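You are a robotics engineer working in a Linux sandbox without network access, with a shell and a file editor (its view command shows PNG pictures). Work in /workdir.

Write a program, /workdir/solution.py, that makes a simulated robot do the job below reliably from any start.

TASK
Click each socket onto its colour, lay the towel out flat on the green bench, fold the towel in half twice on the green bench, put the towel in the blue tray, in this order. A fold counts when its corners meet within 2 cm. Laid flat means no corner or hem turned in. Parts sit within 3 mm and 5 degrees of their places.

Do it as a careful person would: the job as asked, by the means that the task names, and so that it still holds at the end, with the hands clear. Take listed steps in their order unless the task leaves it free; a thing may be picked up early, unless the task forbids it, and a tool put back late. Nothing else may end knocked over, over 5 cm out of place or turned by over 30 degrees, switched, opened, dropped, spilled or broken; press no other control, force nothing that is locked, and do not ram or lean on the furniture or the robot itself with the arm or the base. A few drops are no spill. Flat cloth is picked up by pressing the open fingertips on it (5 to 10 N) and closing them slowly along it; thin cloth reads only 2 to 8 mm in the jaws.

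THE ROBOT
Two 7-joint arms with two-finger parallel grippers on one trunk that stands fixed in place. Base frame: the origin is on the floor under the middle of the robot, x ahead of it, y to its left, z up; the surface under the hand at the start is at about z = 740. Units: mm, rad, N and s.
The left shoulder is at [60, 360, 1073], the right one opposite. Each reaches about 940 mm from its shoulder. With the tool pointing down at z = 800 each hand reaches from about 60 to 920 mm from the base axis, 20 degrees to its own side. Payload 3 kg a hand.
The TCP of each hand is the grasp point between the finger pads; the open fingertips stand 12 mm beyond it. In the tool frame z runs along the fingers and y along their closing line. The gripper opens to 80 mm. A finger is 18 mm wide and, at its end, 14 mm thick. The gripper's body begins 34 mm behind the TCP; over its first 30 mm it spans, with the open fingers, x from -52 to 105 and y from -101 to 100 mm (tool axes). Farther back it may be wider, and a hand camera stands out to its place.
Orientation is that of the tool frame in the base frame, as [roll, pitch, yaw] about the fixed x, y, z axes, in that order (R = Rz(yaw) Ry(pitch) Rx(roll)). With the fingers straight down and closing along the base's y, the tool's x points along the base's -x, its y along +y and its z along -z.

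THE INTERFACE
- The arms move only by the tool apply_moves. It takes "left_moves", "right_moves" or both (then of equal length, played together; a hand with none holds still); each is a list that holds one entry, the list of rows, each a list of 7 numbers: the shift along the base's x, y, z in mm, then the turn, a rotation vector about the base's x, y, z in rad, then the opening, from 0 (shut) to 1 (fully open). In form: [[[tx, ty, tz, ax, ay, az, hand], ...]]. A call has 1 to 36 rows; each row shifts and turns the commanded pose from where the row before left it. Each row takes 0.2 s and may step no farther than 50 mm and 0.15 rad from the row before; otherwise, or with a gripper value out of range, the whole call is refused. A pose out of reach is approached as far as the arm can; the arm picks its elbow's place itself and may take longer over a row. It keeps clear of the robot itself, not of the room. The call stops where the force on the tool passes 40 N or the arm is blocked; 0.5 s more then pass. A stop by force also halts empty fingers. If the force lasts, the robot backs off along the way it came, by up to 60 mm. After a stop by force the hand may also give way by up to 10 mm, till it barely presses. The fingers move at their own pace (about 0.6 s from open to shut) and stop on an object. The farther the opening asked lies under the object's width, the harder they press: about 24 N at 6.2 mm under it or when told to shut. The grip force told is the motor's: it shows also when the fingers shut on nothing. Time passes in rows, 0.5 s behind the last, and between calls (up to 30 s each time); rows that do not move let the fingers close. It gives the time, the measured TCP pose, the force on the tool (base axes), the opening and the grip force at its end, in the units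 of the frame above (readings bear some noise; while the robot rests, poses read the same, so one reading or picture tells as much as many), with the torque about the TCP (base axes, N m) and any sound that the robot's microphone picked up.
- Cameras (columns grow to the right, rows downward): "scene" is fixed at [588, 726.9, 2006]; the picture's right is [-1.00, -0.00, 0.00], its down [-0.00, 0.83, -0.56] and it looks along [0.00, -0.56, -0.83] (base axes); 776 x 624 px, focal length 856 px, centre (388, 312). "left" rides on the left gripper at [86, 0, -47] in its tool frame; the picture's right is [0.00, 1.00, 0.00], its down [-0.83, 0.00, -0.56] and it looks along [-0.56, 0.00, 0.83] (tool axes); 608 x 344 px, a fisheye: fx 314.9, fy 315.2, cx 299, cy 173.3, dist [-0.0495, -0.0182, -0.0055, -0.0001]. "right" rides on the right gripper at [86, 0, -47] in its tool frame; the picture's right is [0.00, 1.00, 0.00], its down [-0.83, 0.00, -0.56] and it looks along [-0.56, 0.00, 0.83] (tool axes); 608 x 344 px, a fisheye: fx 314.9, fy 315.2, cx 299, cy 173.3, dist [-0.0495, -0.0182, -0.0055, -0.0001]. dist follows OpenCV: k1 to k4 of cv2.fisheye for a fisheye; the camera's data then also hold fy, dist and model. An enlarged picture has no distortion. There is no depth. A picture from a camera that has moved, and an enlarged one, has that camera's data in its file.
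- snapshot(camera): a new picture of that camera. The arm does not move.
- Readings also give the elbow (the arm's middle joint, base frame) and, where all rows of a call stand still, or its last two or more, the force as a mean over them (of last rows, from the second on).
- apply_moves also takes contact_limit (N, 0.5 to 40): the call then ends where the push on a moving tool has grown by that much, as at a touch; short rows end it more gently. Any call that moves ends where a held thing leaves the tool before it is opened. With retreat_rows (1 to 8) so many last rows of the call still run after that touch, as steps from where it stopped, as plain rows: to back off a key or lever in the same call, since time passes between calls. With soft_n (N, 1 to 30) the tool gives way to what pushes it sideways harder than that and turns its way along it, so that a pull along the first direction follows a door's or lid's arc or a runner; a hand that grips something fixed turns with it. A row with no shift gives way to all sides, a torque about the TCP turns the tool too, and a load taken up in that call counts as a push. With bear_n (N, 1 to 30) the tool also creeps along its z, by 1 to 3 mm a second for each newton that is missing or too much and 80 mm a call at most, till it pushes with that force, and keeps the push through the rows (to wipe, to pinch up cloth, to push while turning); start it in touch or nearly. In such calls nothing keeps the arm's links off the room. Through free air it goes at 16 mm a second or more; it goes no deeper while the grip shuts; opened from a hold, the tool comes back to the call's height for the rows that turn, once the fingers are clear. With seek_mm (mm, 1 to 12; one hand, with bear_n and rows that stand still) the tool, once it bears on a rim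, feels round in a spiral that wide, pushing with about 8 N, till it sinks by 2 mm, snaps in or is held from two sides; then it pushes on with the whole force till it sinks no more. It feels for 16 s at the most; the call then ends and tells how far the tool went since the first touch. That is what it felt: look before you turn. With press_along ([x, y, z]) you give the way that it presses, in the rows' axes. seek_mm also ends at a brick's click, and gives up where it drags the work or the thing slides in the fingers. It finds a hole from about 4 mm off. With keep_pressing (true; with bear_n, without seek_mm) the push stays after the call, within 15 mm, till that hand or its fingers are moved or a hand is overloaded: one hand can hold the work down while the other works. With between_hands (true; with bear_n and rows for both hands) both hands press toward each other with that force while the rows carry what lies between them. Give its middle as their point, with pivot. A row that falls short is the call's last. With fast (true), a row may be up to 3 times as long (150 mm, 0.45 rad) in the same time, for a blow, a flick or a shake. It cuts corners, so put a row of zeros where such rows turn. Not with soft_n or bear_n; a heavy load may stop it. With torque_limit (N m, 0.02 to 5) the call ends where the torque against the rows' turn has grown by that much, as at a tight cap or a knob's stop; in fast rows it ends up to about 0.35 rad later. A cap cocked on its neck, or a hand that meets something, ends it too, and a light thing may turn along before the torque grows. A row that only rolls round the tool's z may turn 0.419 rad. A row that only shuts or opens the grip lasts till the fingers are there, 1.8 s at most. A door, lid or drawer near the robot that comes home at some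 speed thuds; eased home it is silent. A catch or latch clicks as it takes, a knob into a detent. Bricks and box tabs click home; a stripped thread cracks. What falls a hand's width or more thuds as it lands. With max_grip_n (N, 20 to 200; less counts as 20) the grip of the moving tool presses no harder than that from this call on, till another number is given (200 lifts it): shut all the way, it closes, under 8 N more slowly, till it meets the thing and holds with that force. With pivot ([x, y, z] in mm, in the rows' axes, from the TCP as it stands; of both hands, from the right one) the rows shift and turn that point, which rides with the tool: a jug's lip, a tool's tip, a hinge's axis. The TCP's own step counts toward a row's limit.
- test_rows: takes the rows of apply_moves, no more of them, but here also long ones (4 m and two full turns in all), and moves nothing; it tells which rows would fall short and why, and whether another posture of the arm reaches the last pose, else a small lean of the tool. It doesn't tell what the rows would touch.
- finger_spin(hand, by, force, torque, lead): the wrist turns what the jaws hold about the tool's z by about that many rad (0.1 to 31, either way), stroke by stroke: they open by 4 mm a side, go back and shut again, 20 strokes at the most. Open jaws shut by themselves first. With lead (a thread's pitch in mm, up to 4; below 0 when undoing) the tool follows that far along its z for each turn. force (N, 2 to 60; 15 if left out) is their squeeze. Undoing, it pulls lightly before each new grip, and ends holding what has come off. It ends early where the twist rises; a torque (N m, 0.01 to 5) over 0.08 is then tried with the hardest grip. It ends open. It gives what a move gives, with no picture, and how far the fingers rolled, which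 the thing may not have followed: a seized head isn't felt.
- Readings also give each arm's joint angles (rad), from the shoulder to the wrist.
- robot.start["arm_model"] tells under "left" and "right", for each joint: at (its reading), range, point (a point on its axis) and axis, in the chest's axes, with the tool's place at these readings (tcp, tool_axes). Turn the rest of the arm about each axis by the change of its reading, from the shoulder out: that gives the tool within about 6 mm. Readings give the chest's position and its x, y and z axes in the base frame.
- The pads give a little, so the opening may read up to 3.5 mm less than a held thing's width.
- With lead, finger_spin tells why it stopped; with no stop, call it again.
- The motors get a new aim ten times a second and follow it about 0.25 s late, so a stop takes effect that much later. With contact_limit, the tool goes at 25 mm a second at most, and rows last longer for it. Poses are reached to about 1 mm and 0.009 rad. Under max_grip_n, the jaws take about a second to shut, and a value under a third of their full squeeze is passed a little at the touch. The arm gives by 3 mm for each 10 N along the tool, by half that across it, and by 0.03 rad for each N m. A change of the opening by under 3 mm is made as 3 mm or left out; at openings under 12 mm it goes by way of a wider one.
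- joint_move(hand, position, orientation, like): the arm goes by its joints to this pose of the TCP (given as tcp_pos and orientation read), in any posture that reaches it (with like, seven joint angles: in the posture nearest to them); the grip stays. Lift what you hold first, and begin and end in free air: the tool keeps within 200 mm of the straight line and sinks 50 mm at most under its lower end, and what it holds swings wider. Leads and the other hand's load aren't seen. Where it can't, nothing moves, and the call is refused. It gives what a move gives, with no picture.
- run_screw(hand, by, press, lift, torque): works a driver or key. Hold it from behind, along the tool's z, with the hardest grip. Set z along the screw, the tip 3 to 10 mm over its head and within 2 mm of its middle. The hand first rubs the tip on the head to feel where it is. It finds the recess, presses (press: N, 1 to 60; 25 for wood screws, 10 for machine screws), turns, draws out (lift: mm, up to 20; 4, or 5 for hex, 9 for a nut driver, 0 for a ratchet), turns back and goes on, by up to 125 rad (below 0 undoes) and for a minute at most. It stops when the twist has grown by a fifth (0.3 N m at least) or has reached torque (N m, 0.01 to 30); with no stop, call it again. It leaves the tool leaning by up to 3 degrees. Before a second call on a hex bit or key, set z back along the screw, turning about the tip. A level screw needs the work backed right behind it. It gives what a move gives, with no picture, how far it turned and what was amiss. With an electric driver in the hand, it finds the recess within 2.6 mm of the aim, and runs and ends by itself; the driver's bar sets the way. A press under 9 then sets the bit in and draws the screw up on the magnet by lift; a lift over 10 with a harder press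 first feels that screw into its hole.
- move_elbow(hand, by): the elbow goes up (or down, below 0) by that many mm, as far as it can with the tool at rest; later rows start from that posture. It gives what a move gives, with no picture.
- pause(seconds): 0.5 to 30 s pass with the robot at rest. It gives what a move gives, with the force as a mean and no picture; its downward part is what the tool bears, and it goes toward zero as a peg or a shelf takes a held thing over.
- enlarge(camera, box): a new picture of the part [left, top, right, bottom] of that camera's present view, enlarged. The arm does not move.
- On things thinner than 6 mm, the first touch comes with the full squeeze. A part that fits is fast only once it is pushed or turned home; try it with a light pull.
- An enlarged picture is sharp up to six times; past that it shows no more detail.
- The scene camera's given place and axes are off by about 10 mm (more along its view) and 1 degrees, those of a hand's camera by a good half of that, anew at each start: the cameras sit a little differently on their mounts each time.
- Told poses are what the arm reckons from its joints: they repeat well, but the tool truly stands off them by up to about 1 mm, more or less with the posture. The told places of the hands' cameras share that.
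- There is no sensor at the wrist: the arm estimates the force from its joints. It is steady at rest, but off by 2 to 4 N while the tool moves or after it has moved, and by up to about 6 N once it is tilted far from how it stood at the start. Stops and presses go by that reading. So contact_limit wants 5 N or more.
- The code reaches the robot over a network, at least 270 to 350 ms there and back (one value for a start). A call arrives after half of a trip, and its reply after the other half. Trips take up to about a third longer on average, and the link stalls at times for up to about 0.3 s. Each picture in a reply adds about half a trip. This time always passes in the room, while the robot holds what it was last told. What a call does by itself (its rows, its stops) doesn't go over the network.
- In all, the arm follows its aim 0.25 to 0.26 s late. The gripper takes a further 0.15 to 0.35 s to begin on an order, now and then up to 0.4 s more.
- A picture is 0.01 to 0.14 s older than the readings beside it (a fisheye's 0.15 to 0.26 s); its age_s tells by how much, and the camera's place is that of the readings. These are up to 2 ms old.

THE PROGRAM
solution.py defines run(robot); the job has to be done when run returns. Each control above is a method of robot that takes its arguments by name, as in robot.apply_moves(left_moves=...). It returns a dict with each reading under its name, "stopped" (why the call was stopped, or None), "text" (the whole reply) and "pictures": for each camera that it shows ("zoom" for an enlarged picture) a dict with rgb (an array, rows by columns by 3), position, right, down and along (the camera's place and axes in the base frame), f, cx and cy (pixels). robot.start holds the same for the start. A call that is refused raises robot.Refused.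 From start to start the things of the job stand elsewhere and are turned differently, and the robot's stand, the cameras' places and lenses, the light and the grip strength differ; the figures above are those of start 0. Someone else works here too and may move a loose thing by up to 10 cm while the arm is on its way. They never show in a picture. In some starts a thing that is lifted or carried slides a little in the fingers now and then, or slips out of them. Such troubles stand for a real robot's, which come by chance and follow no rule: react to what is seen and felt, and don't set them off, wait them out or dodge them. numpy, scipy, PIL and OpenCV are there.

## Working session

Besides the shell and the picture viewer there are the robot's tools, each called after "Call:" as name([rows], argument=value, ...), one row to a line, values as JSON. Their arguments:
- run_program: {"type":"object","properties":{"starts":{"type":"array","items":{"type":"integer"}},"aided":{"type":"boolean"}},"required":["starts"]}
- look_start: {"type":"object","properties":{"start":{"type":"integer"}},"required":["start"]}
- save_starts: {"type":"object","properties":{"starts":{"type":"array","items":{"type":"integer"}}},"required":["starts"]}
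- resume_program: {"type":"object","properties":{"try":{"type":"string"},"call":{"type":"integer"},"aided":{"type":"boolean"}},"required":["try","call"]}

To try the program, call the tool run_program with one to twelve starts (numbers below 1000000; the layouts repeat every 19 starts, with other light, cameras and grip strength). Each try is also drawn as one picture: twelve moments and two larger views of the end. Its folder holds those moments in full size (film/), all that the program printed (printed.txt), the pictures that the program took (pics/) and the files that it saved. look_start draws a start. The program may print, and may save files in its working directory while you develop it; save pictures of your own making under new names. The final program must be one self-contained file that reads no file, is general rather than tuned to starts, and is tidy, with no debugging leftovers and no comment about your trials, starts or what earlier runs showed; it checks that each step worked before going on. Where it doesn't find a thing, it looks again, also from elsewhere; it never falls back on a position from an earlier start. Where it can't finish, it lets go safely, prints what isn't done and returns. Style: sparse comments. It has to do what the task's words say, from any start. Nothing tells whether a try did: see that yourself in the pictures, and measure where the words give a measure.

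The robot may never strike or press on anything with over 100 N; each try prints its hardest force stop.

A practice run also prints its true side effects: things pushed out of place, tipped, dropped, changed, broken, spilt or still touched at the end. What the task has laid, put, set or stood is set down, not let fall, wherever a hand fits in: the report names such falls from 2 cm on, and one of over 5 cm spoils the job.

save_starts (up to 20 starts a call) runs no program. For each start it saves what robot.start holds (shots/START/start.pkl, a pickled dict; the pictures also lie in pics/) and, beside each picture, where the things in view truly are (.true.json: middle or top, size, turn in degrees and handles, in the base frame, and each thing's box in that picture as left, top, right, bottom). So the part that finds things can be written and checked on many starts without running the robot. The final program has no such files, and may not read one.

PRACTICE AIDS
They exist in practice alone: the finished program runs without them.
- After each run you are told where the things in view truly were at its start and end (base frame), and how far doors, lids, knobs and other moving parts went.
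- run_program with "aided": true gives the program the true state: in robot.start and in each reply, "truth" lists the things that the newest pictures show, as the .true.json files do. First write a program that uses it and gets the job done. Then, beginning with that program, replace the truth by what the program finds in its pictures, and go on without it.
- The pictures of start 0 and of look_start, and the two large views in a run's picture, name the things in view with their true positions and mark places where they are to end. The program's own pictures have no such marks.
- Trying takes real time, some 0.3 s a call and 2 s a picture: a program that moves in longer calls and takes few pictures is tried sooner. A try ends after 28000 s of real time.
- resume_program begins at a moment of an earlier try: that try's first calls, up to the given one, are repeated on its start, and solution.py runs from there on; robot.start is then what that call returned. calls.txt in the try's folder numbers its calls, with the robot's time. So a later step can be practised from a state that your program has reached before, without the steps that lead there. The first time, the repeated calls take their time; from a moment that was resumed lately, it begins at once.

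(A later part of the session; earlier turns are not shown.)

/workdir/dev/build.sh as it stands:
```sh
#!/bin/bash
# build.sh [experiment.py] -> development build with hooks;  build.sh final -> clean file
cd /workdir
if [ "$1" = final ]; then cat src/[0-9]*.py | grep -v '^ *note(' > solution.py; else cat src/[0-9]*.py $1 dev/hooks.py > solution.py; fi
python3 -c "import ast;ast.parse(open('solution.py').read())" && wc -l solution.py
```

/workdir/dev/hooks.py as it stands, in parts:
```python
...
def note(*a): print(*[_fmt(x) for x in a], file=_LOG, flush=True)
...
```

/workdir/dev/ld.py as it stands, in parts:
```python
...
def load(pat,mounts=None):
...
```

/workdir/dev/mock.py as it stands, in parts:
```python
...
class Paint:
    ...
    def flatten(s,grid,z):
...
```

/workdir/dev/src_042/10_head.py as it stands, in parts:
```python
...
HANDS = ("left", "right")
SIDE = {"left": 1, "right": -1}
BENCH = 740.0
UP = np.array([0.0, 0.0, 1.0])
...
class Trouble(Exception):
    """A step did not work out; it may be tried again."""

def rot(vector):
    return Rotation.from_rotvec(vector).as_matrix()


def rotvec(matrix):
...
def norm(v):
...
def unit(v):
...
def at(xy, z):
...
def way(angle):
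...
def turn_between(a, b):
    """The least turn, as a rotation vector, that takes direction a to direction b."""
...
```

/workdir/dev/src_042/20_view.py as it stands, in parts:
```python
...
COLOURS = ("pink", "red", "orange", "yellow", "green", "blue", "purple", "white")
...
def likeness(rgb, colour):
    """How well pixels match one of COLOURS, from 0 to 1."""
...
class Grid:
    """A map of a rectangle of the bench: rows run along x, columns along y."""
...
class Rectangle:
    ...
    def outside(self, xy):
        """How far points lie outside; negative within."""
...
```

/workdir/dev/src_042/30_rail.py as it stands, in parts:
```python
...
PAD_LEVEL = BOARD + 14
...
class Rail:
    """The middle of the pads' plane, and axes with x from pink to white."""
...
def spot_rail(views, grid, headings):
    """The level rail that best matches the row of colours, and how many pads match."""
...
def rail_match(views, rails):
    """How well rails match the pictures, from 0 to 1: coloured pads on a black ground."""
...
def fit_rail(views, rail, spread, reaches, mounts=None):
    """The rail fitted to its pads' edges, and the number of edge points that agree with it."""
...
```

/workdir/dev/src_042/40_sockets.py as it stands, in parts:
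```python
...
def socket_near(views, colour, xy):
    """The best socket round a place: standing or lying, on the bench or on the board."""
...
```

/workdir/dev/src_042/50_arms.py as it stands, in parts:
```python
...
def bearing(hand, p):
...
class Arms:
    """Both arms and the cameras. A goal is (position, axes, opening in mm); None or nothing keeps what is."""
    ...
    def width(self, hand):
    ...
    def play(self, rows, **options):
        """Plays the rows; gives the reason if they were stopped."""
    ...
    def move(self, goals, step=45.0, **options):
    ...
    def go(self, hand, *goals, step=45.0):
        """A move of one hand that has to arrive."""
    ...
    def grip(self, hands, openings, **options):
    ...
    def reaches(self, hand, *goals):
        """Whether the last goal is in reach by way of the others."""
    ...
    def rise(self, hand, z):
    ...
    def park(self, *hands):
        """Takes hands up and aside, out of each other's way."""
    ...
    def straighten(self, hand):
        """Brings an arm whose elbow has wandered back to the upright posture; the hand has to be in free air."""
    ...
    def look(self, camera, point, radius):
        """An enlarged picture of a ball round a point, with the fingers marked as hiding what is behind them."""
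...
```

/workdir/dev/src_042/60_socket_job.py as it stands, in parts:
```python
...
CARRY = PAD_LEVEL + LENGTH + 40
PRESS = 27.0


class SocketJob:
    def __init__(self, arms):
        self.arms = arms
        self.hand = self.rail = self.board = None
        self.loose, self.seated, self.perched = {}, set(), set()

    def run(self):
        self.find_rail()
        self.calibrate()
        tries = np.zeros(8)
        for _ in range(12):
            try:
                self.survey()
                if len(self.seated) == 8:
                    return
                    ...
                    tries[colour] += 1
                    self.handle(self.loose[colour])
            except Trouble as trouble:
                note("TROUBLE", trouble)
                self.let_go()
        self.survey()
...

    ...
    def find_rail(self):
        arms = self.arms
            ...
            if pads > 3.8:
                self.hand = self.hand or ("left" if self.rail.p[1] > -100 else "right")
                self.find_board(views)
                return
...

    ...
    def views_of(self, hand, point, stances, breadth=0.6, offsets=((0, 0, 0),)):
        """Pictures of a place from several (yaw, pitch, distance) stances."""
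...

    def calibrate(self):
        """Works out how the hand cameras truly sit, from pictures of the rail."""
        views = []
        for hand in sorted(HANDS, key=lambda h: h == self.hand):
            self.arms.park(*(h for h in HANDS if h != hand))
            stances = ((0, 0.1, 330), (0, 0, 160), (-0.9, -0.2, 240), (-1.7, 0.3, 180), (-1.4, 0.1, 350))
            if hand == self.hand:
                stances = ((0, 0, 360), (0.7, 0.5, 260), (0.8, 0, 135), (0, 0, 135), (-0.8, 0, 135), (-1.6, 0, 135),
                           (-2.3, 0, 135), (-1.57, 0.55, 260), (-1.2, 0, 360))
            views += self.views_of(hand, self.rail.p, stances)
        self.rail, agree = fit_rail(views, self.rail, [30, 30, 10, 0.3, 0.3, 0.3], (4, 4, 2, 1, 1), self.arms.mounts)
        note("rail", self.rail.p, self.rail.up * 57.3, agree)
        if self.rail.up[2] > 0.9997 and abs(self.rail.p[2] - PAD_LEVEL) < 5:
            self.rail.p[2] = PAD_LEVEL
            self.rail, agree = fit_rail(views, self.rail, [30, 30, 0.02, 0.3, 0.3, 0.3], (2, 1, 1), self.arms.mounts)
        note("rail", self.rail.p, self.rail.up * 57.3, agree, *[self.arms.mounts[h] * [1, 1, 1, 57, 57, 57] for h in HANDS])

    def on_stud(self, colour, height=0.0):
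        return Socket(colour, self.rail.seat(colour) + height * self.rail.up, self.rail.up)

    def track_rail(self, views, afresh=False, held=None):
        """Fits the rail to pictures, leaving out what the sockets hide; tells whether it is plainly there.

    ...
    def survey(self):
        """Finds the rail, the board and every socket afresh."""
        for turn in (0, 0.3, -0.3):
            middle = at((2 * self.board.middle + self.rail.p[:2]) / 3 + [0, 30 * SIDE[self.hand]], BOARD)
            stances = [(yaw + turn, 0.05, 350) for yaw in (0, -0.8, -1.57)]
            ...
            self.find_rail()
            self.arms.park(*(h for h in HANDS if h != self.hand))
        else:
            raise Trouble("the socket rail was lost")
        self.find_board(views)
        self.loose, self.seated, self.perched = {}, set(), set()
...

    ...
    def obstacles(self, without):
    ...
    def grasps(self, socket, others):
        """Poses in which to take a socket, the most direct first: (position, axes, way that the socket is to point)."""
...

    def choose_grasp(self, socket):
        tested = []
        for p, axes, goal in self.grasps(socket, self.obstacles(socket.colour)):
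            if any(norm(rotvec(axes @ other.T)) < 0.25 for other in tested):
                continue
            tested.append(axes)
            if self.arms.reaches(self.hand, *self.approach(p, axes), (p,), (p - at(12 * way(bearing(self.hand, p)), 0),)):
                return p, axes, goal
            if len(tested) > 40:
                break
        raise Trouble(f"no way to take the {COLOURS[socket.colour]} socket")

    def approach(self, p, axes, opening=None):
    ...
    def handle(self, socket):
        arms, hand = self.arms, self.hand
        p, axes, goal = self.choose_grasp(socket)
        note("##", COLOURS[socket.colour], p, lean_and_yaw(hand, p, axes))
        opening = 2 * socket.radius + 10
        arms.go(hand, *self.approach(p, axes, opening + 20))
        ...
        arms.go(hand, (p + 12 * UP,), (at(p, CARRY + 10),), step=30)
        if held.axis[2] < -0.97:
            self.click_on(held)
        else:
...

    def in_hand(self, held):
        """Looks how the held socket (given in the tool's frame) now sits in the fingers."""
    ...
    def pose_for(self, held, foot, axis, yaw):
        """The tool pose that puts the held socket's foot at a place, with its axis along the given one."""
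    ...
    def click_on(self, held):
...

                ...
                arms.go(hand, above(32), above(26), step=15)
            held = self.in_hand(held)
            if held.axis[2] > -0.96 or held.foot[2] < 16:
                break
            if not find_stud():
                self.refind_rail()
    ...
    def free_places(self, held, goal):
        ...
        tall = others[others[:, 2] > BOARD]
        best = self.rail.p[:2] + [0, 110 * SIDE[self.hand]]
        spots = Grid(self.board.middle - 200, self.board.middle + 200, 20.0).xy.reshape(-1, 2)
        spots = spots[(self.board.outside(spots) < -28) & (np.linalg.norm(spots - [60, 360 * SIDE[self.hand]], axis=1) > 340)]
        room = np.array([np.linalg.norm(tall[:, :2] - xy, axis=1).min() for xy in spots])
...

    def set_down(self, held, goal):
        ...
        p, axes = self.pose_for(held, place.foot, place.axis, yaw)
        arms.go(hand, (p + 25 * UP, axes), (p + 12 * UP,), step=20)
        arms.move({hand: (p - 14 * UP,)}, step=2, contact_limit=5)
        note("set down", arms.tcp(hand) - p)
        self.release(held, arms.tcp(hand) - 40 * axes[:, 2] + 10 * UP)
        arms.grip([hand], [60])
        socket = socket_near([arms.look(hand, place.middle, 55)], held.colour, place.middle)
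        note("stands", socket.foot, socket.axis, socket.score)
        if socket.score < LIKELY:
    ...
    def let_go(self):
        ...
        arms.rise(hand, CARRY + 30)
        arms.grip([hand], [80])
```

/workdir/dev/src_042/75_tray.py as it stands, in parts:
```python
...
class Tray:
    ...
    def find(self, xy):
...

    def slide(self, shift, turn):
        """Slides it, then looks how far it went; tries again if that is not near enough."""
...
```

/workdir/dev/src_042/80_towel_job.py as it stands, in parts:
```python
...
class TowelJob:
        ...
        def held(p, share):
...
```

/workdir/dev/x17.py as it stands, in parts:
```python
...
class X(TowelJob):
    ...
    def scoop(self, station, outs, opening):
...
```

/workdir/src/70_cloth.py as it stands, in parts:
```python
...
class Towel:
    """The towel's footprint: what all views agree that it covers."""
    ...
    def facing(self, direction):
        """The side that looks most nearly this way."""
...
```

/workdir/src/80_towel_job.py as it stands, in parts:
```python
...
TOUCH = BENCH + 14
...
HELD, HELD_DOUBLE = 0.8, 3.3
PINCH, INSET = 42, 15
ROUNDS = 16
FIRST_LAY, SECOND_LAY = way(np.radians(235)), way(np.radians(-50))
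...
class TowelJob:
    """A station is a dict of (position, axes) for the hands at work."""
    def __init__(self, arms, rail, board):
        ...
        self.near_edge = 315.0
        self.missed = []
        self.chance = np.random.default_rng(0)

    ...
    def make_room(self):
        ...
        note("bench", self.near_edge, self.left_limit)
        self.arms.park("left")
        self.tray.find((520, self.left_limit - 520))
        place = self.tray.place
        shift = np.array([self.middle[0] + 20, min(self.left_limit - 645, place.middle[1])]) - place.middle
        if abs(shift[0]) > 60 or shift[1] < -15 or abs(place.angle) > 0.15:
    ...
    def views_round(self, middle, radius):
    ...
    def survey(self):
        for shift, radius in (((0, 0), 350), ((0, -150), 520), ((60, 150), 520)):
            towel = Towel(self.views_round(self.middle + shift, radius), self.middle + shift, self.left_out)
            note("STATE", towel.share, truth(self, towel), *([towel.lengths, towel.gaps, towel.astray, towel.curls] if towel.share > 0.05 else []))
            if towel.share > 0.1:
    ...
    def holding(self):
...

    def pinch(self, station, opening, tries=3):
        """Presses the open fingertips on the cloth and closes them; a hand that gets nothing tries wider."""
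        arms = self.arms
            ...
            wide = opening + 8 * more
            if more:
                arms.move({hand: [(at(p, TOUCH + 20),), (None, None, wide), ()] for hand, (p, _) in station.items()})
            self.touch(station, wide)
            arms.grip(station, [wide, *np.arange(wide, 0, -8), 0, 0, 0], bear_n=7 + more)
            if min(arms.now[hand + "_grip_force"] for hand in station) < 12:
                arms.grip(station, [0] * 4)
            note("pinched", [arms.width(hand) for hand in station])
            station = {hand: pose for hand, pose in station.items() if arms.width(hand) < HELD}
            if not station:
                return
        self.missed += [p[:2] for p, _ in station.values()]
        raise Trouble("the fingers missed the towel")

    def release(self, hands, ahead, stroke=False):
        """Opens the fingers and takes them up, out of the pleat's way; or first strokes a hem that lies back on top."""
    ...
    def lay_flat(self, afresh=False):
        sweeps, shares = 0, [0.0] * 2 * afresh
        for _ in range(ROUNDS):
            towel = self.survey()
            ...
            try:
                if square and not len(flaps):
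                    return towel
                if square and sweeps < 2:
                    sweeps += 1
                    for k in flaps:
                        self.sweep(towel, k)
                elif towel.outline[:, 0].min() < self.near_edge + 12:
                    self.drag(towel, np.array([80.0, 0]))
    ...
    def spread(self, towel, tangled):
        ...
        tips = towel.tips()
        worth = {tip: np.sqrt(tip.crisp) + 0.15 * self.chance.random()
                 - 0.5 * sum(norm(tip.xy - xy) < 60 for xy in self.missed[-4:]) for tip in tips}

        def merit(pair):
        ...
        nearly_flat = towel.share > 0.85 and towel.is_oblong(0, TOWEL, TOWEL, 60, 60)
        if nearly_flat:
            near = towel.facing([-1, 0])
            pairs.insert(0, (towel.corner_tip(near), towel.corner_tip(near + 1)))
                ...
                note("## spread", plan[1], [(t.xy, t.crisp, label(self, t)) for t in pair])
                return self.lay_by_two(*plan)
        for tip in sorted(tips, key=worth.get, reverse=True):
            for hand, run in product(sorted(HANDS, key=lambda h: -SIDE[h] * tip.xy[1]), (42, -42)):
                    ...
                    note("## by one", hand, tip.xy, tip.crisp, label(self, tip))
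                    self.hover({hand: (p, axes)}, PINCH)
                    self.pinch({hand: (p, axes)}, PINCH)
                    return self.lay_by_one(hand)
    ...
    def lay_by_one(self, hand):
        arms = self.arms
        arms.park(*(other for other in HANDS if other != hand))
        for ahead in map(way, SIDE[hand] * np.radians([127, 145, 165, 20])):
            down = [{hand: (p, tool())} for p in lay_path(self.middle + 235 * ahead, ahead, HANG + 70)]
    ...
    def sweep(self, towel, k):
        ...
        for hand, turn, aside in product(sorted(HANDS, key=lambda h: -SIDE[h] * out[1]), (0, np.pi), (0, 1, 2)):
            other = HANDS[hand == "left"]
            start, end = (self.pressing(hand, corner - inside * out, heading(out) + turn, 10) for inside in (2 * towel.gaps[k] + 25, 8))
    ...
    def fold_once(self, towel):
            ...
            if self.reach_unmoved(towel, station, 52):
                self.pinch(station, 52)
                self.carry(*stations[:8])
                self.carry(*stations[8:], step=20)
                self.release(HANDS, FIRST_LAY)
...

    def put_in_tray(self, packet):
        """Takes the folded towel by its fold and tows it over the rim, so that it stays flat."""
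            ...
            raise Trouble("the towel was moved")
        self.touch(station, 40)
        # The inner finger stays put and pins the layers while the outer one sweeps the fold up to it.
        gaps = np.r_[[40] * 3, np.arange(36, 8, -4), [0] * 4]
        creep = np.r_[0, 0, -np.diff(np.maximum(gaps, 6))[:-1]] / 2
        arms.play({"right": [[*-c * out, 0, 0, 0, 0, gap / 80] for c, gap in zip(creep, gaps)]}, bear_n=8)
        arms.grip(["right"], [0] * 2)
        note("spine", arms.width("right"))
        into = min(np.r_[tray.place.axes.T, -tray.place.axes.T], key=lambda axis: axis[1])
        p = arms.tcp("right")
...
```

```bash
cd /workdir; for d in runs/04[24]_* runs/01[01]_*; do echo $d $(grep -E '^(spotted|rail)' $d/log.txt | tail -1 | cut -c1-170) $(grep -E '^spotted' $d/log.txt | head -1); done; python3 - <<'EOF'
import sys; sys.path.insert(0,'/workdir/dev'); import layouts, json, glob
import numpy as np
for n in range(19):
    f=glob.glob(f'/workdir/shots/{n}/pics/*scene*.true.json')[0]; T=json.load(open(f)); T=T if isinstance(T,list) else T.get('things',T)
    if n==0: print([t for t in T if 'socket' in t['name']][1])
    S=[t for t in T if t['name']=='banded socket']
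    print(n,[(t['centre'],t['yaw']) for t in S if t['centre'][2]<767 or np.hypot(t['centre'][0]-60,t['centre'][1]-360)<300])
EOF
```

```text
runs/042_start0 rail [511.2,110.8,765.9] [0.1,-0.2,57.3] 2666 [-1.4,1.3,4.4,-0.4,0.4,-0.1] [6.1,3.8,-3.8,0.8,-0.4,-0.1] spotted [506.0,114.0,766.0] 6.65
runs/042_start1 rail [509.2,72.0,765.9] [-0.0,0.0,57.3] 2817 [2.96,-2.48,-0.47,0.73,0.5,0.07] [5.9,-1.1,7.6,0.3,-0.0,0.2] spotted [515.0,66.0,766.0] 5.88
runs/042_start10 rail [585.9,118.6,764.2] [0.2,-10.7,56.3] 3187 [1.49,0.97,0.32,0.3,0.24,-0.05] [0.8,-2.7,4.9,0.3,0.1,-0.2] spotted [584.0,126.0,766.0] 6.08
runs/042_start12 rail [565.5,263.0,765.9] [-0.0,0.1,57.3] 2975 [-1.5,5.6,1.0,0.0,-0.4,0.3] [2.7,6.7,-5.5,-0.2,-0.1,0.2] spotted [560.0,270.0,766.0] 6.46
runs/042_start14 rail [480.7,125.2,765.9] [-0.0,0.3,57.3] 2550 [4.0,11.1,4.6,1.0,0.1,-0.2] [0.5,6.5,0.5,0.4,0.1,0.4] spotted [476.0,120.0,766.0] 4.95
runs/042_start18 rail [464.9,110.9,765.9] [-0.1,0.2,57.3] 2892 [5.2,0.9,10.8,-0.4,0.0,0.0] [-2.14,1.41,-1.0,-0.02,0.24,-0.88] spotted [461.0,96.0,766.0] 5.38
runs/042_start2 rail [572.5,67.3,763.5] [-0.3,-14.9,55.3] 2889 [-0.4,-4.6,5.8,-0.4,-0.5,0.7] [3.7,3.1,-5.9,0.4,0.2,1.0] spotted [569.0,69.0,766.0] 5.01
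runs/042_start3 rail [465.6,111.9,765.9] [0.0,-0.0,57.3] 3106 [-5.4,-3.8,-5.5,0.5,-0.0,0.4] [4.0,7.0,-5.9,0.3,0.1,0.3] spotted [473.0,120.0,766.0] 5.30
runs/042_start5 rail [564.0,153.8,765.9] [-0.0,0.2,57.3] 3109 [0.4,1.8,5.1,1.0,-0.2,-0.2] [5.3,9.9,10.7,0.4,-0.6,0.2] spotted [572.0,153.0,766.0] 6.63
runs/042_start6 rail [540.5,119.3,762.1] [-0.2,-18.0,54.4] 2958 [-0.1,-0.8,-5.6,-0.4,-0.1,0.1] [2.38,-3.0,3.36,-0.29,-0.24,0.09] spotted [536.0,129.0,766.0] 7.04
runs/042_start7 rail [556.7,156.2,765.9] [-0.2,-0.6,57.3] 2503 [-0.3,-1.9,-8.1,0.1,-0.2,0.3] [-6.6,-4.6,5.8,0.3,0.2,0.3] spotted [560.0,162.0,766.0] 5.84
runs/042_start8 rail [530.9,171.7,765.9] [-0.1,0.0,57.3] 2988 [-0.2,0.9,10.5,0.5,-0.5,0.3] [-3.69,1.95,1.18,-0.29,0.15,0.01] spotted [536.0,174.0,766.0] 5.37
runs/044_start116 rail [573.4,67.6,763.0] [-0.4,-15.3,55.2] 3018 [0.6,-0.1,4.3,-0.3,0.3,0.0] [8.4,-11.1,-6.6,-0.1,-0.2,-0.2] spotted [575.0,66.0,766.0] 4.30
runs/044_start135 rail [572.7,65.7,764.0] [-0.3,-15.1,55.3] 2796 [-3.0,-4.3,5.6,0.0,0.1,-0.1] [5.5,7.3,-1.2,0.3,-0.6,-0.4] spotted [575.0,69.0,766.0] 4.82
runs/044_start154 rail [573.1,65.9,763.3] [-0.4,-15.4,55.2] 3142 [-4.6,4.0,5.6,0.0,0.0,0.3] [-1.6,-5.4,9.4,0.4,-0.7,0.1] spotted [572.0,72.0,766.0] 4.84
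runs/044_start173 rail [572.9,66.8,763.1] [-0.2,-15.0,55.3] 2956 [4.4,2.3,-14.4,-0.4,-0.2,0.3] [0.9,4.8,-3.3,-0.2,-0.4,-0.1] spotted [566.0,72.0,766.0] 4.90
runs/044_start192 rail [572.7,66.7,763.7] [-0.3,-14.9,55.3] 3487 [-0.6,2.0,-7.0,0.1,-0.8,-0.3] [4.6,1.7,5.0,-0.5,0.3,0.3] spotted [566.0,72.0,766.0] 5.10
runs/044_start2 rail [572.5,67.3,763.0] [-0.4,-14.9,55.3] 2963 [-0.4,-5.1,6.2,-0.5,-0.5,0.7] [4.3,1.4,-5.6,0.1,0.0,1.0] spotted [569.0,69.0,766.0] 4.97
runs/044_start21 rail [572.1,65.7,763.3] [-0.3,-14.8,55.4] 3104 [5.4,1.4,8.3,0.7,0.1,0.6] [-5.4,0.1,12.9,-0.3,-0.5,0.5] spotted [572.0,69.0,766.0] 4.67
runs/044_start211 rail [571.6,67.9,763.2] [-0.4,-15.1,55.3] 3028 [2.6,2.5,-4.0,0.4,0.1,0.2] [3.7,-0.8,14.3,-1.0,0.2,0.6] spotted [566.0,72.0,766.0] 4.84
runs/044_start40 rail [572.9,65.7,763.5] [-0.4,-15.3,55.2] 3365 [-1.6,3.9,5.3,-0.6,0.7,0.5] [-2.54,-0.04,-3.76,-0.01,-0.15,-0.13] spotted [566.0,69.0,766.0] 5.33
runs/044_start59 rail [526.2,34.9,758.4] [0.8,-13.6,55.6] 451 [2.0,-8.9,24.0,-0.0,2.1,-0.4] [-12.3,-34.6,-8.8,1.9,-2.4,1.9] spotted [569.0,69.0,766.0] 4.93
runs/044_start78 rail [571.8,67.7,763.6] [-0.3,-15.3,55.2] 2973 [-2.7,6.6,0.1,-0.3,0.0,-0.1] [5.8,5.8,-3.5,0.3,-0.3,-0.7] spotted [563.0,69.0,766.0] 5.51
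runs/044_start97 rail [573.0,65.6,763.3] [-0.3,-14.9,55.3] 2975 [-0.1,-0.0,-14.6,0.1,-0.5,0.1] [-4.7,0.8,-3.7,0.3,-0.5,-0.2] spotted [569.0,75.0,766.0] 4.83
runs/010_start0 spotted [509.0,123.0,765.5] 6.54 spotted [506.0,111.0,765.5] 6.67
runs/010_start10 spotted [578.0,153.0,765.5] 5.95 spotted [587.0,126.0,765.5] 6.58
runs/010_start2 rail [572.8,67.6,762.0] [0.0,-15.0,55.3] 1103 [-0.5,-4.4,7.1,-0.3,-0.4,0.2] [3.2,3.5,-4.6,0.7,0.3,0.6] spotted [569.0,69.0,765.5] 4.93
runs/010_start9 rail [515.4,163.2,765.5] [-0.1,0.4,57.3] 1023 [-0.1,3.7,-4.2,0.1,0.3,-0.9] [0.8,5.3,-8.5,0.9,-0.4,-0.9] spotted [512.0,162.0,765.5] 5.69
runs/011_start1 rail [509.2,71.8,766.0] [-0.0,-0.2,57.3] 2599 [3.52,-2.57,-0.38,0.7,0.38,0.29] [5.0,-0.7,7.5,0.4,0.0,0.3] spotted [515.0,66.0,766.0] 5.86
runs/011_start11 rail [587.9,112.0,765.9] [0.1,-0.2,57.3] 2958 [-1.87,0.41,-1.1,0.15,0.35,-0.04] [0.8,-6.7,7.8,0.7,0.3,0.7] spotted [587.0,126.0,766.0] 4.08
runs/011_start12 rail [565.3,263.4,766.0] [0.1,-0.0,57.3] 2899 [-1.5,5.4,1.3,-0.0,-0.5,0.1] [6.0,6.5,-6.0,-0.1,-0.5,-0.2] spotted [560.0,270.0,766.0] 6.46
runs/011_start6 rail [539.9,118.5,762.2] [-0.1,-17.7,54.5] 1967 [0.5,-2.7,-5.7,-0.6,-0.3,-0.0] [0.97,-3.84,2.31,-0.38,-0.0,0.17] spotted [536.0,129.0,766.0] 7.10
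runs/011_start9 rail [515.2,162.9,765.9] [-0.0,0.2,57.3] 3062 [0.3,3.7,-4.2,0.1,0.2,-0.7] [0.3,1.5,-9.7,0.2,-0.3,-0.6] spotted [512.0,162.0,766.0] 5.65
{'name': 'banded socket', 'centre': [442.0, 174.0, 768.0], 'size': [17.0, 17.0, 32.0], 'yaw': 19.0, 'tilt': 0, 'foot_top_z': [752.0, 784.0]}
0 [([310.0, 221.0, 768.0], -10.0), ([299.0, 295.0, 754.0], -175.0)]
1 [([287.0, 255.0, 749.0], 16.0)]
2 [([423.0, 287.0, 753.0], -1.0)]
3 [([275.0, 211.0, 749.0], 67.0), ([311.0, 254.0, 768.0], -117.0)]
4 [([628.0, 431.0, 748.0], 1.0)]
5 [([543.0, 342.0, 753.0], 11.0)]
6 [([665.0, 353.0, 754.0], -168.0)]
7 []
8 [([455.0, 341.0, 749.0], 173.0)]
9 [([400.0, 320.0, 756.0], -65.0), ([345.0, 343.0, 752.0], 11.0)]
10 [([535.0, 331.0, 748.0], 3.0)]
11 [([602.0, 299.0, 749.0], 2.0), ([522.0, 301.0, 753.0], 1.0)]
12 [([661.0, 420.0, 756.0], 141.0), ([474.0, 450.0, 754.0], 6.0)]
13 [([592.0, 442.0, 750.0], -162.0), ([487.0, 453.0, 754.0], -169.0)]
14 []
15 []
16 [([325.0, 352.0, 768.0], -96.0), ([323.0, 314.0, 768.0], 6.0)]
17 [([613.0, 440.0, 753.0], 163.0), ([348.0, 394.0, 768.0], 88.0)]
18 [([315.0, 293.0, 749.0], -174.0)]
```

```bash
cd /workdir; python3 - <<'EOF'
exec(open('/workdir/dev/ld.py').read())
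import re
for r in ('044_start59','044_start2','042_start7','042_start14','042_start0','042_start6'):
    L=open(f'/workdir/runs/{r}/log.txt').read(); l=re.findall(r'^rail .*',L,re.M)[-1].split()
    m={h:np.array(eval(x))/[1,1,1,57,57,57] for h,x in zip(HANDS,l[4:6])}
    vs=load(r+'/v*_views_of',m)+load(r+'/v*_listcomp',m); vs=sorted(vs,key=lambda v:v.name)[:16]
    vs=[v for v in vs if 3<=int(os.path.basename(v.name)[1:4])<=16]
    rail,_=spot_rail(vs[-1:],Grid([200,-750],[1100,750],3.0),np.radians(np.arange(0,360,2.0)))
    rail=Rail(np.array(eval(l[1])),rot(turn_between(UP,unit(eval(l[2]))))@rail.axes); rail,a=fit_rail(vs,rail,[30,30,10,.3,.3,.3],(4,2,1))
    print(r,len(vs),a,np.array([rail_match([v],[rail])[0] for v in vs]))
EOF
```

```text
044_start59 14 287 [0.61 0.14 0.05 0.02 0.04 0.07 0.11 0.   0.   0.19 0.33 0.29 0.2  0.4 ]
044_start2 14 2890 [0.87 0.91 0.61 0.72 0.54 0.9  0.73 0.86 0.86 0.81 0.8  0.84 0.96 0.73]
042_start7 14 2577 [0.73 0.8  0.8  0.73 0.81 0.9  0.65 0.87 0.86 0.71 0.8  0.8  0.67 0.68]
042_start14 14 2554 [0.8  0.88 0.81 0.8  0.82 0.87 0.66 0.85 0.85 0.72 0.76 0.75 0.65 0.6 ]
042_start0 14 2716 [0.88 0.85 0.8  0.91 0.85 0.87 0.77 0.83 0.89 0.78 0.83 0.81 0.77 0.73]
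042_start6 14 2884 [0.92 0.87 0.78 0.79 0.77 0.93 0.94 0.87 0.84 0.86 0.82 0.83 0.93 0.69]
```

```bash
cd /workdir; python3 - <<'EOF'
p='src/60_socket_job.py'; s=open(p).read()
def rep(a,b,n=1):
    global s
    assert s.count(a)>=1,a
    s=s.replace(a,b)
rep('''        self.hand = self.rail = self.board = None
''','''        self.hand = self.main_hand = self.rail = self.board = None
''')
rep('''        self.find_rail()
        self.calibrate()
        tries = np.zeros(8)
        for _ in range(12):
            try:
                self.survey()
''','''        self.calibrate()
        tries = np.zeros(8)
        for _ in range(20):
            try:
                self.survey()
''')
rep('''                    self.handle(self.loose[colour])
''','''                    self.handle(self.loose[colour])
                if tries.max() == 7:
                    break
''')
rep('''                self.hand = self.hand or ("left" if self.rail.p[1] > -100 else "right")
''','''                self.hand = self.main_hand = self.main_hand or ("left" if self.rail.p[1] > -100 else "right")
''')
a=s.index('    def calibrate(self):'); b=s.index('    def on_stud(')
s=s[:a]+'''    def calibrate(self):
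        """Works out how the hand cameras truly sit, from pictures of the rail; it has to lie still meanwhile."""
        arms = self.arms
        for _ in range(3):
            arms.mounts.update({hand: np.zeros(6) for hand in HANDS})
            self.find_rail()
            views = []
            for hand in sorted(HANDS, key=lambda h: h == self.hand):
                arms.park(other_hand(hand))
                views += self.views_of(hand, self.rail.p, MANY_STANCES if hand == self.hand else FEW_STANCES)
            self.rail, agree = fit_rail(views, self.rail, [30, 30, 10, 0.3, 0.3, 0.3], (4, 4, 2, 1, 1), arms.mounts)
            if self.rail.up[2] > 0.9997 and abs(self.rail.p[2] - PAD_LEVEL) < 5:
                self.rail.p[2] = PAD_LEVEL
                self.rail, agree = fit_rail(views, self.rail, [30, 30, 0.02, 0.3, 0.3, 0.3], (2, 1, 1), arms.mounts)
            worst = min(rail_match([view], [self.rail])[0] for view in views)
            note("rail", self.rail.p, self.rail.up * 57.3, agree, *[arms.mounts[h] * [1, 1, 1, 57, 57, 57] for h in HANDS], worst)
            if agree > 1500 and worst > 0.35:
                return
        if agree < 1000:
            raise Trouble("the cameras could not be checked against the rail")

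'''+s[b:]
rep('''PRESS = 27.0
''','''PRESS = 27.0
FEW_STANCES = ((0, 0.1, 330), (0, 0, 160), (-0.9, -0.2, 240), (-1.7, 0.3, 180), (-1.4, 0.1, 350))
MANY_STANCES = ((0, 0, 360), (0.7, 0.5, 260), (0.8, 0, 135), (0, 0, 135), (-0.8, 0, 135), (-1.6, 0, 135),
                (-2.3, 0, 135), (-1.57, 0.55, 260), (-1.2, 0, 360))
''')
rep('''        """Finds the rail, the board and every socket afresh."""
''','''        """Finds the rail, the board and every socket afresh."""
        self.use(self.main_hand)
''')
rep('''            self.arms.park(*(h for h in HANDS if h != self.hand))
        else:
            raise Trouble("the socket rail was lost")
''','''            self.arms.park(other_hand(self.hand))
        else:
            raise Trouble("the socket rail was lost")
        self.arms.straighten(self.hand)
''')
rep('''    def choose_grasp(self, socket):
        tested = []
        for p, axes, goal in self.grasps(socket, self.obstacles(socket.colour)):
            if any(norm(rotvec(axes @ other.T)) < 0.25 for other in tested):
                continue
            tested.append(axes)
            if self.arms.reaches(self.hand, *self.approach(p, axes), (p,), (p - at(12 * way(bearing(self.hand, p)), 0),)):
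                return p, axes, goal
            if len(tested) > 40:
                break
        raise Trouble(f"no way to take the {COLOURS[socket.colour]} socket")
''','''    def use(self, hand):
        if hand != self.hand:
            self.arms.park(self.hand)
            self.hand = hand

    def choose_grasp(self, socket):
        """The best grasp in reach; the other hand steps in where the main one has none."""
        for hand in (self.main_hand, other_hand(self.main_hand)):
            self.use(hand)
            tested = []
            for p, axes, goal in self.grasps(socket, self.obstacles(socket.colour)):
                if len(tested) < 30 and all(norm(rotvec(axes @ other.T)) > 0.1 + 0.15 * socket.stands for other in tested):
                    tested.append(axes)
                    if self.arms.reaches(hand, *self.approach(p, axes), (p,), (p - at(12 * way(bearing(hand, p)), 0),)):
                        return p, axes, goal
        raise Trouble(f"no way to take the {COLOURS[socket.colour]} socket")
''')
rep('''        arms, hand = self.arms, self.hand
        p, axes, goal = self.choose_grasp(socket)
''','''        p, axes, goal = self.choose_grasp(socket)
        arms, hand = self.arms, self.hand
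''')
rep('''        if held.axis[2] < -0.97:
''','''        if held.axis[2] < -0.97 and hand == self.main_hand:
''')
rep('''        best = self.rail.p[:2] + [0, 110 * SIDE[self.hand]]
''','''        side = SIDE[self.main_hand]
        best = self.rail.p[:2] + [0, 110 * side]
''')
rep('''np.linalg.norm(spots - [60, 360 * SIDE[self.hand]], axis=1) > 340''','''np.linalg.norm(spots - [60, 360 * side], axis=1) > 340''')
rep('''        held = self.in_hand(held)
        p, axes = self.pose_for(held, place.foot, place.axis, yaw)
        arms.go(hand, (p + 25 * UP, axes), (p + 12 * UP,), step=20)
''','''        arms.go(hand, (p + 25 * UP, axes), (p + 12 * UP,), step=20)
''')
rep('''        arms.grip([hand], [60])
        socket = socket_near([arms.look(hand, place.middle, 55)], held.colour, place.middle)
''','''        arms.grip([hand], [80])
        self.use(self.main_hand)
        views = self.views_of(self.hand, place.middle, ((0, 0, 210), (-1.2, 0, 210)), 0.3)
        socket = socket_near(views, held.colour, place.middle)
''')
open(p,'w').write(s)

p='src/10_head.py'; s=open(p).read()
rep('''def rot(vector):''','''def other_hand(hand):
    return HANDS[hand == "left"]


def rot(vector):''')
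open(p,'w').write(s)

p='src/80_towel_job.py'; s=open(p).read()
rep('''        arms.park(*(other for other in HANDS if other != hand))
''','''        arms.park(other_hand(hand))
''')
rep('''other = HANDS[hand == "left"]''','''other = other_hand(hand)''')
rep('ROUNDS = 16','ROUNDS = 30')
rep('''        self.missed = []
''','''        self.tried = []
''')
rep('''        self.missed += [p[:2] for p, _ in station.values()]
''','')
rep('''        self.arms.park("left")
        self.tray.find((520, self.left_limit - 520))
        place = self.tray.place
''','''        self.clear_tray((520, self.left_limit - 520))

    def clear_tray(self, xy):
        self.arms.park("left")
        self.tray.find(xy)
        place = self.tray.place
''')
rep('''            towel = Towel(self.views_round(self.middle + shift, radius), self.middle + shift, self.left_out)
''','''            views = self.views_round(self.middle + shift, radius)
            if self.tray.has_strayed(views, Grid(self.middle - 240, self.middle + 240, 4.0)):
                note("STRAYED")
                self.clear_tray(self.tray.place.middle)
                views = self.views_round(self.middle + shift, radius)
            towel = Towel(views, self.middle + shift, self.left_out)
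''')
rep('''            if min(arms.now[hand + "_grip_force"] for hand in station) < 12:
                arms.grip(station, [0] * 4)
''','''            self.tighten(station)
''')
rep('''    def release(self, hands, ahead''','''    def tighten(self, hands):
        """Fingers that close slowly on cloth may stop before they press; those are shut anew."""
        for openings, limit in (([0] * 4, 60), ([13, 0, 0], 200)):
            slack = [hand for hand in hands if self.arms.now[hand + "_grip_force"] < 12]
            if slack:
                self.arms.grip(slack, openings, max_grip_n=limit)

    def release(self, hands, ahead''')
rep('''        sweeps, shares = 0, [0.0] * 2 * afresh
''','''        sweeps, shares, curl_allowed = 0, [0.0] * 2 * afresh, 12.0
''')
rep('''                if square and not len(flaps):
                    return towel
                if square and sweeps < 2:
''','''                if square and not len(flaps):
                    # The far right corner ends at the bottom, where the other layers hold it down.
                    if (np.roll(towel.curls, -towel.facing([-1, 0])) - [0, 0, 7, 0]).max() < curl_allowed:
                        return towel
                    curl_allowed += 1.5
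                if square and len(flaps) and sweeps < 2:
''')
rep('''        worth = {tip: np.sqrt(tip.crisp) + 0.15 * self.chance.random()
                 - 0.5 * sum(norm(tip.xy - xy) < 60 for xy in self.missed[-4:]) for tip in tips}
''','''        in_vain = [xy for share, xy in self.tried[-10:] if abs(share - towel.share) < 0.04]
        worth = {tip: np.sqrt(tip.crisp) + 0.15 * self.chance.random() - 0.35 * sum(norm(tip.xy - xy) < 50 for xy in in_vain)
                 for tip in tips}
''')
rep('''        if nearly_flat:
            near''','''        if nearly_flat and (towel.share > 0.96 or len(in_vain) < 4):
            near''')
rep('''                return self.lay_by_two(*plan)
''','''                self.tried += [(towel.share, tip.xy) for tip in pair]
                return self.lay_by_two(*plan)
''')
rep('''                    self.hover({hand: (p, axes)}, PINCH)
''','''                    self.tried.append((towel.share, tip.xy))
                    self.hover({hand: (p, axes)}, PINCH)
''')
rep('''        self.touch(station, 40)
        # The inner finger stays put and pins the layers while the outer one sweeps the fold up to it.
        gaps = np.r_[[40] * 3, np.arange(36, 8, -4), [0] * 4]
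        creep = np.r_[0, 0, -np.diff(np.maximum(gaps, 6))[:-1]] / 2
        arms.play({"right": [[*-c * out, 0, 0, 0, 0, gap / 80] for c, gap in zip(creep, gaps)]}, bear_n=8)
        arms.grip(["right"], [0] * 2)
        note("spine", arms.width("right"))
''','''        self.scoop(*station["right"], out)
''')
rep('''    def put_in_tray(self, packet):''','''    def scoop(self, p, axes, out):
        """Takes hold of the fold: the inner finger stays put and pins the layers while the outer one sweeps them up to it."""
        arms = self.arms
        for opening in (40, 50):
            self.touch({"right": (p - (opening - 40) / 4 * at(out, 0), axes)}, opening)
            gaps = np.r_[[opening] * 3, np.arange(opening - 4, 8, -4), [0] * 4]
            creep = np.r_[0, 0, -np.diff(np.maximum(gaps, 6))[:-1]] / 2
            arms.play({"right": [[*-c * out, 0, 0, 0, 0, gap / 80] for c, gap in zip(creep, gaps)]}, bear_n=8)
            self.tighten(["right"])
            note("spine", arms.width("right"))
            if arms.width("right") > HELD_DOUBLE:
                return
            arms.grip(["right"], [14])
            arms.rise("right", TOUCH + 30)
        raise Trouble("the fingers did not get all layers")

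    def put_in_tray(self, packet):''')
rep('''                self.pinch(station, 52)
                self.carry(*stations[:9])
''','''                self.pinch(station, 52, least=HELD_DOUBLE)
                self.carry(*stations[:9])
''')
rep('def pinch(self, station, opening, tries=3):','def pinch(self, station, opening, tries=3, least=HELD):')
rep('if arms.width(hand) < HELD}','if arms.width(hand) <= least}')
open(p,'w').write(s)

p='src/75_tray.py'; s=open(p).read()
rep('''    def slide(self, shift, turn):''','''    def has_strayed(self, views, grid):
        """Whether the pictures show much of the tray's blue away from its place."""
        maps = [view.flatten(grid, BENCH + 5) for view in views]
        blue = sum(likeness(rgb, 5) * free for rgb, free in maps) / (sum(free for _, free in maps) + 0.3)
        return ((blue > 0.6) & (self.place.outside(grid.xy) > 20)).sum() * grid.cell ** 2 > 3000

    def slide(self, shift, turn):''')
open(p,'w').write(s)

open('src/90_run.py','w').write('''

# ---------------------------------------------------------------- the job

def run(robot):
    arms = Arms(robot)
    sockets = SocketJob(arms)
    try:
        sockets.run()
    except Trouble as trouble:
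        print(f"Not done: the sockets ({trouble}) and the towel.")
    else:
        towel = TowelJob(arms, sockets.rail, sockets.board)
        for name, step in (("the towel", towel.run), ("putting the tray back", towel.return_tray)):
            try:
                step()
            except Trouble as trouble:
                print(f"Not done: {name} ({trouble}).")
    arms.park(*HANDS)
''')
EOF
cat > dev/x20.py <<'EOF'
_srun=SocketJob.run
def _srun2(self):
    try: _srun(self); note('SOCKETS done',self.arms.now['clock'])
    except Trouble as e: note('SOCKETS FAILED',e); print('SOCKETS FAILED',e); self.use(self.main_hand)
SocketJob.run=_srun2
_frun=run
def run(robot):
    _frun(robot); t=[t for t in (robot.truth or []) if t['name']=='towel']
EOF
grep -n "HELD_DOUBLE\|def return_tray" -A1 src/80_towel_job.py | head -30; tail -8 src/80_towel_job.py
```

```text
9:HELD, HELD_DOUBLE = 0.8, 3.3
10-PINCH, INSET = 42, 15
--
468:                self.pinch(station, 52, least=HELD_DOUBLE)
469-                self.carry(*stations[:9])
--
492:            if arms.width("right") > HELD_DOUBLE:
493-                return
--
531:    def return_tray(self):
532-        if self.tray.place:
        if packet.share < 0.2 or self.tray.place.outside(packet.outline).max() > 0 or not packet.is_oblong(0, TOWEL / 2, TOWEL / 2, 20, 18):
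            raise Trouble("the towel does not lie neatly in the tray")

    def return_tray(self):
        if self.tray.place:
            self.arms.park("left")
            self.tray.find(self.tray.place.middle)
            self.tray.slide(-self.tray.moved, -self.tray.turned)
```

```bash
cd /workdir; python3 - <<'EOF'
p='src/80_towel_job.py'; s=open(p).read()
a='''            if more:
                arms.move({hand: [(at(p, TOUCH + 20),), (None, None, wide), ()] for hand, (p, _) in station.items()})
'''
b='''            if more:
                for hand in set(station) & set(self.holding()):
                    arms.grip([hand], np.arange(12, opening - 8, 8))
                arms.move({hand: [(at(p, TOUCH + 20),), (None, None, wide), ()] for hand, (p, _) in station.items()})
'''
assert a in s; s=s.replace(a,b)
s=s.replace("a hand that gets nothing tries wider","a hand that gets too little tries wider")
open(p,'w').write(s)
EOF
grep -h -A14 '## fold 2' runs/04[24]*/log.txt | grep -E '^pinched' | tr '\n' ' '; timeout 300 python3 dev/dry.py 2 2>&1 | cut -c1-170 | head; cat dev/xt.py > dev/t.py; cat dev/x20.py >> dev/t.py; dev/build.sh dev/t.py
```

```text
pinched (2.50 4.70) pinched (3.10 4.00) pinched (2.30 3.60) pinched (2.30 6.50) pinched (5.20 5.80) pinched (4.30 4.10) pinched (6.40 6.10) pinched (3.30 3.90) pinched (4.40 5.70) pinched (2.30 4.20) pinched (2.30 4.20) pinched (2.30 3.80) pinched (2.30 4.10) pinched (4.90 4.20) pinched (4.20 3.60) pinched scoop (6.20) pinched (4.20) pinched (6.20 4.20) pinched (6.10 4.20) pinched (6.10 4.20) pinched (2.80 5.20) pinched (4.20 4.00) pinched (4.20 4.00) pinched (6.00 6.20) pinched (6.00 6.20) pinched (2.60 4.60) pinched (2.60 4.60) pinched scoop (5.00) pinched (2.80) pinched (5.00 2.80) pinched (4.00 3.60) layout 2 [ 540.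   -239.92] 260.0 22 [ 560.   -622.92]
   TROUBLE (0, 0) the fingers missed the towel ['pinched']
   TROUBLE (20, 0) the fingers missed the towel ['pinched']
   TROUBLE (-20, 0) the fingers missed the towel ['pinched']
2024 solution.py
```

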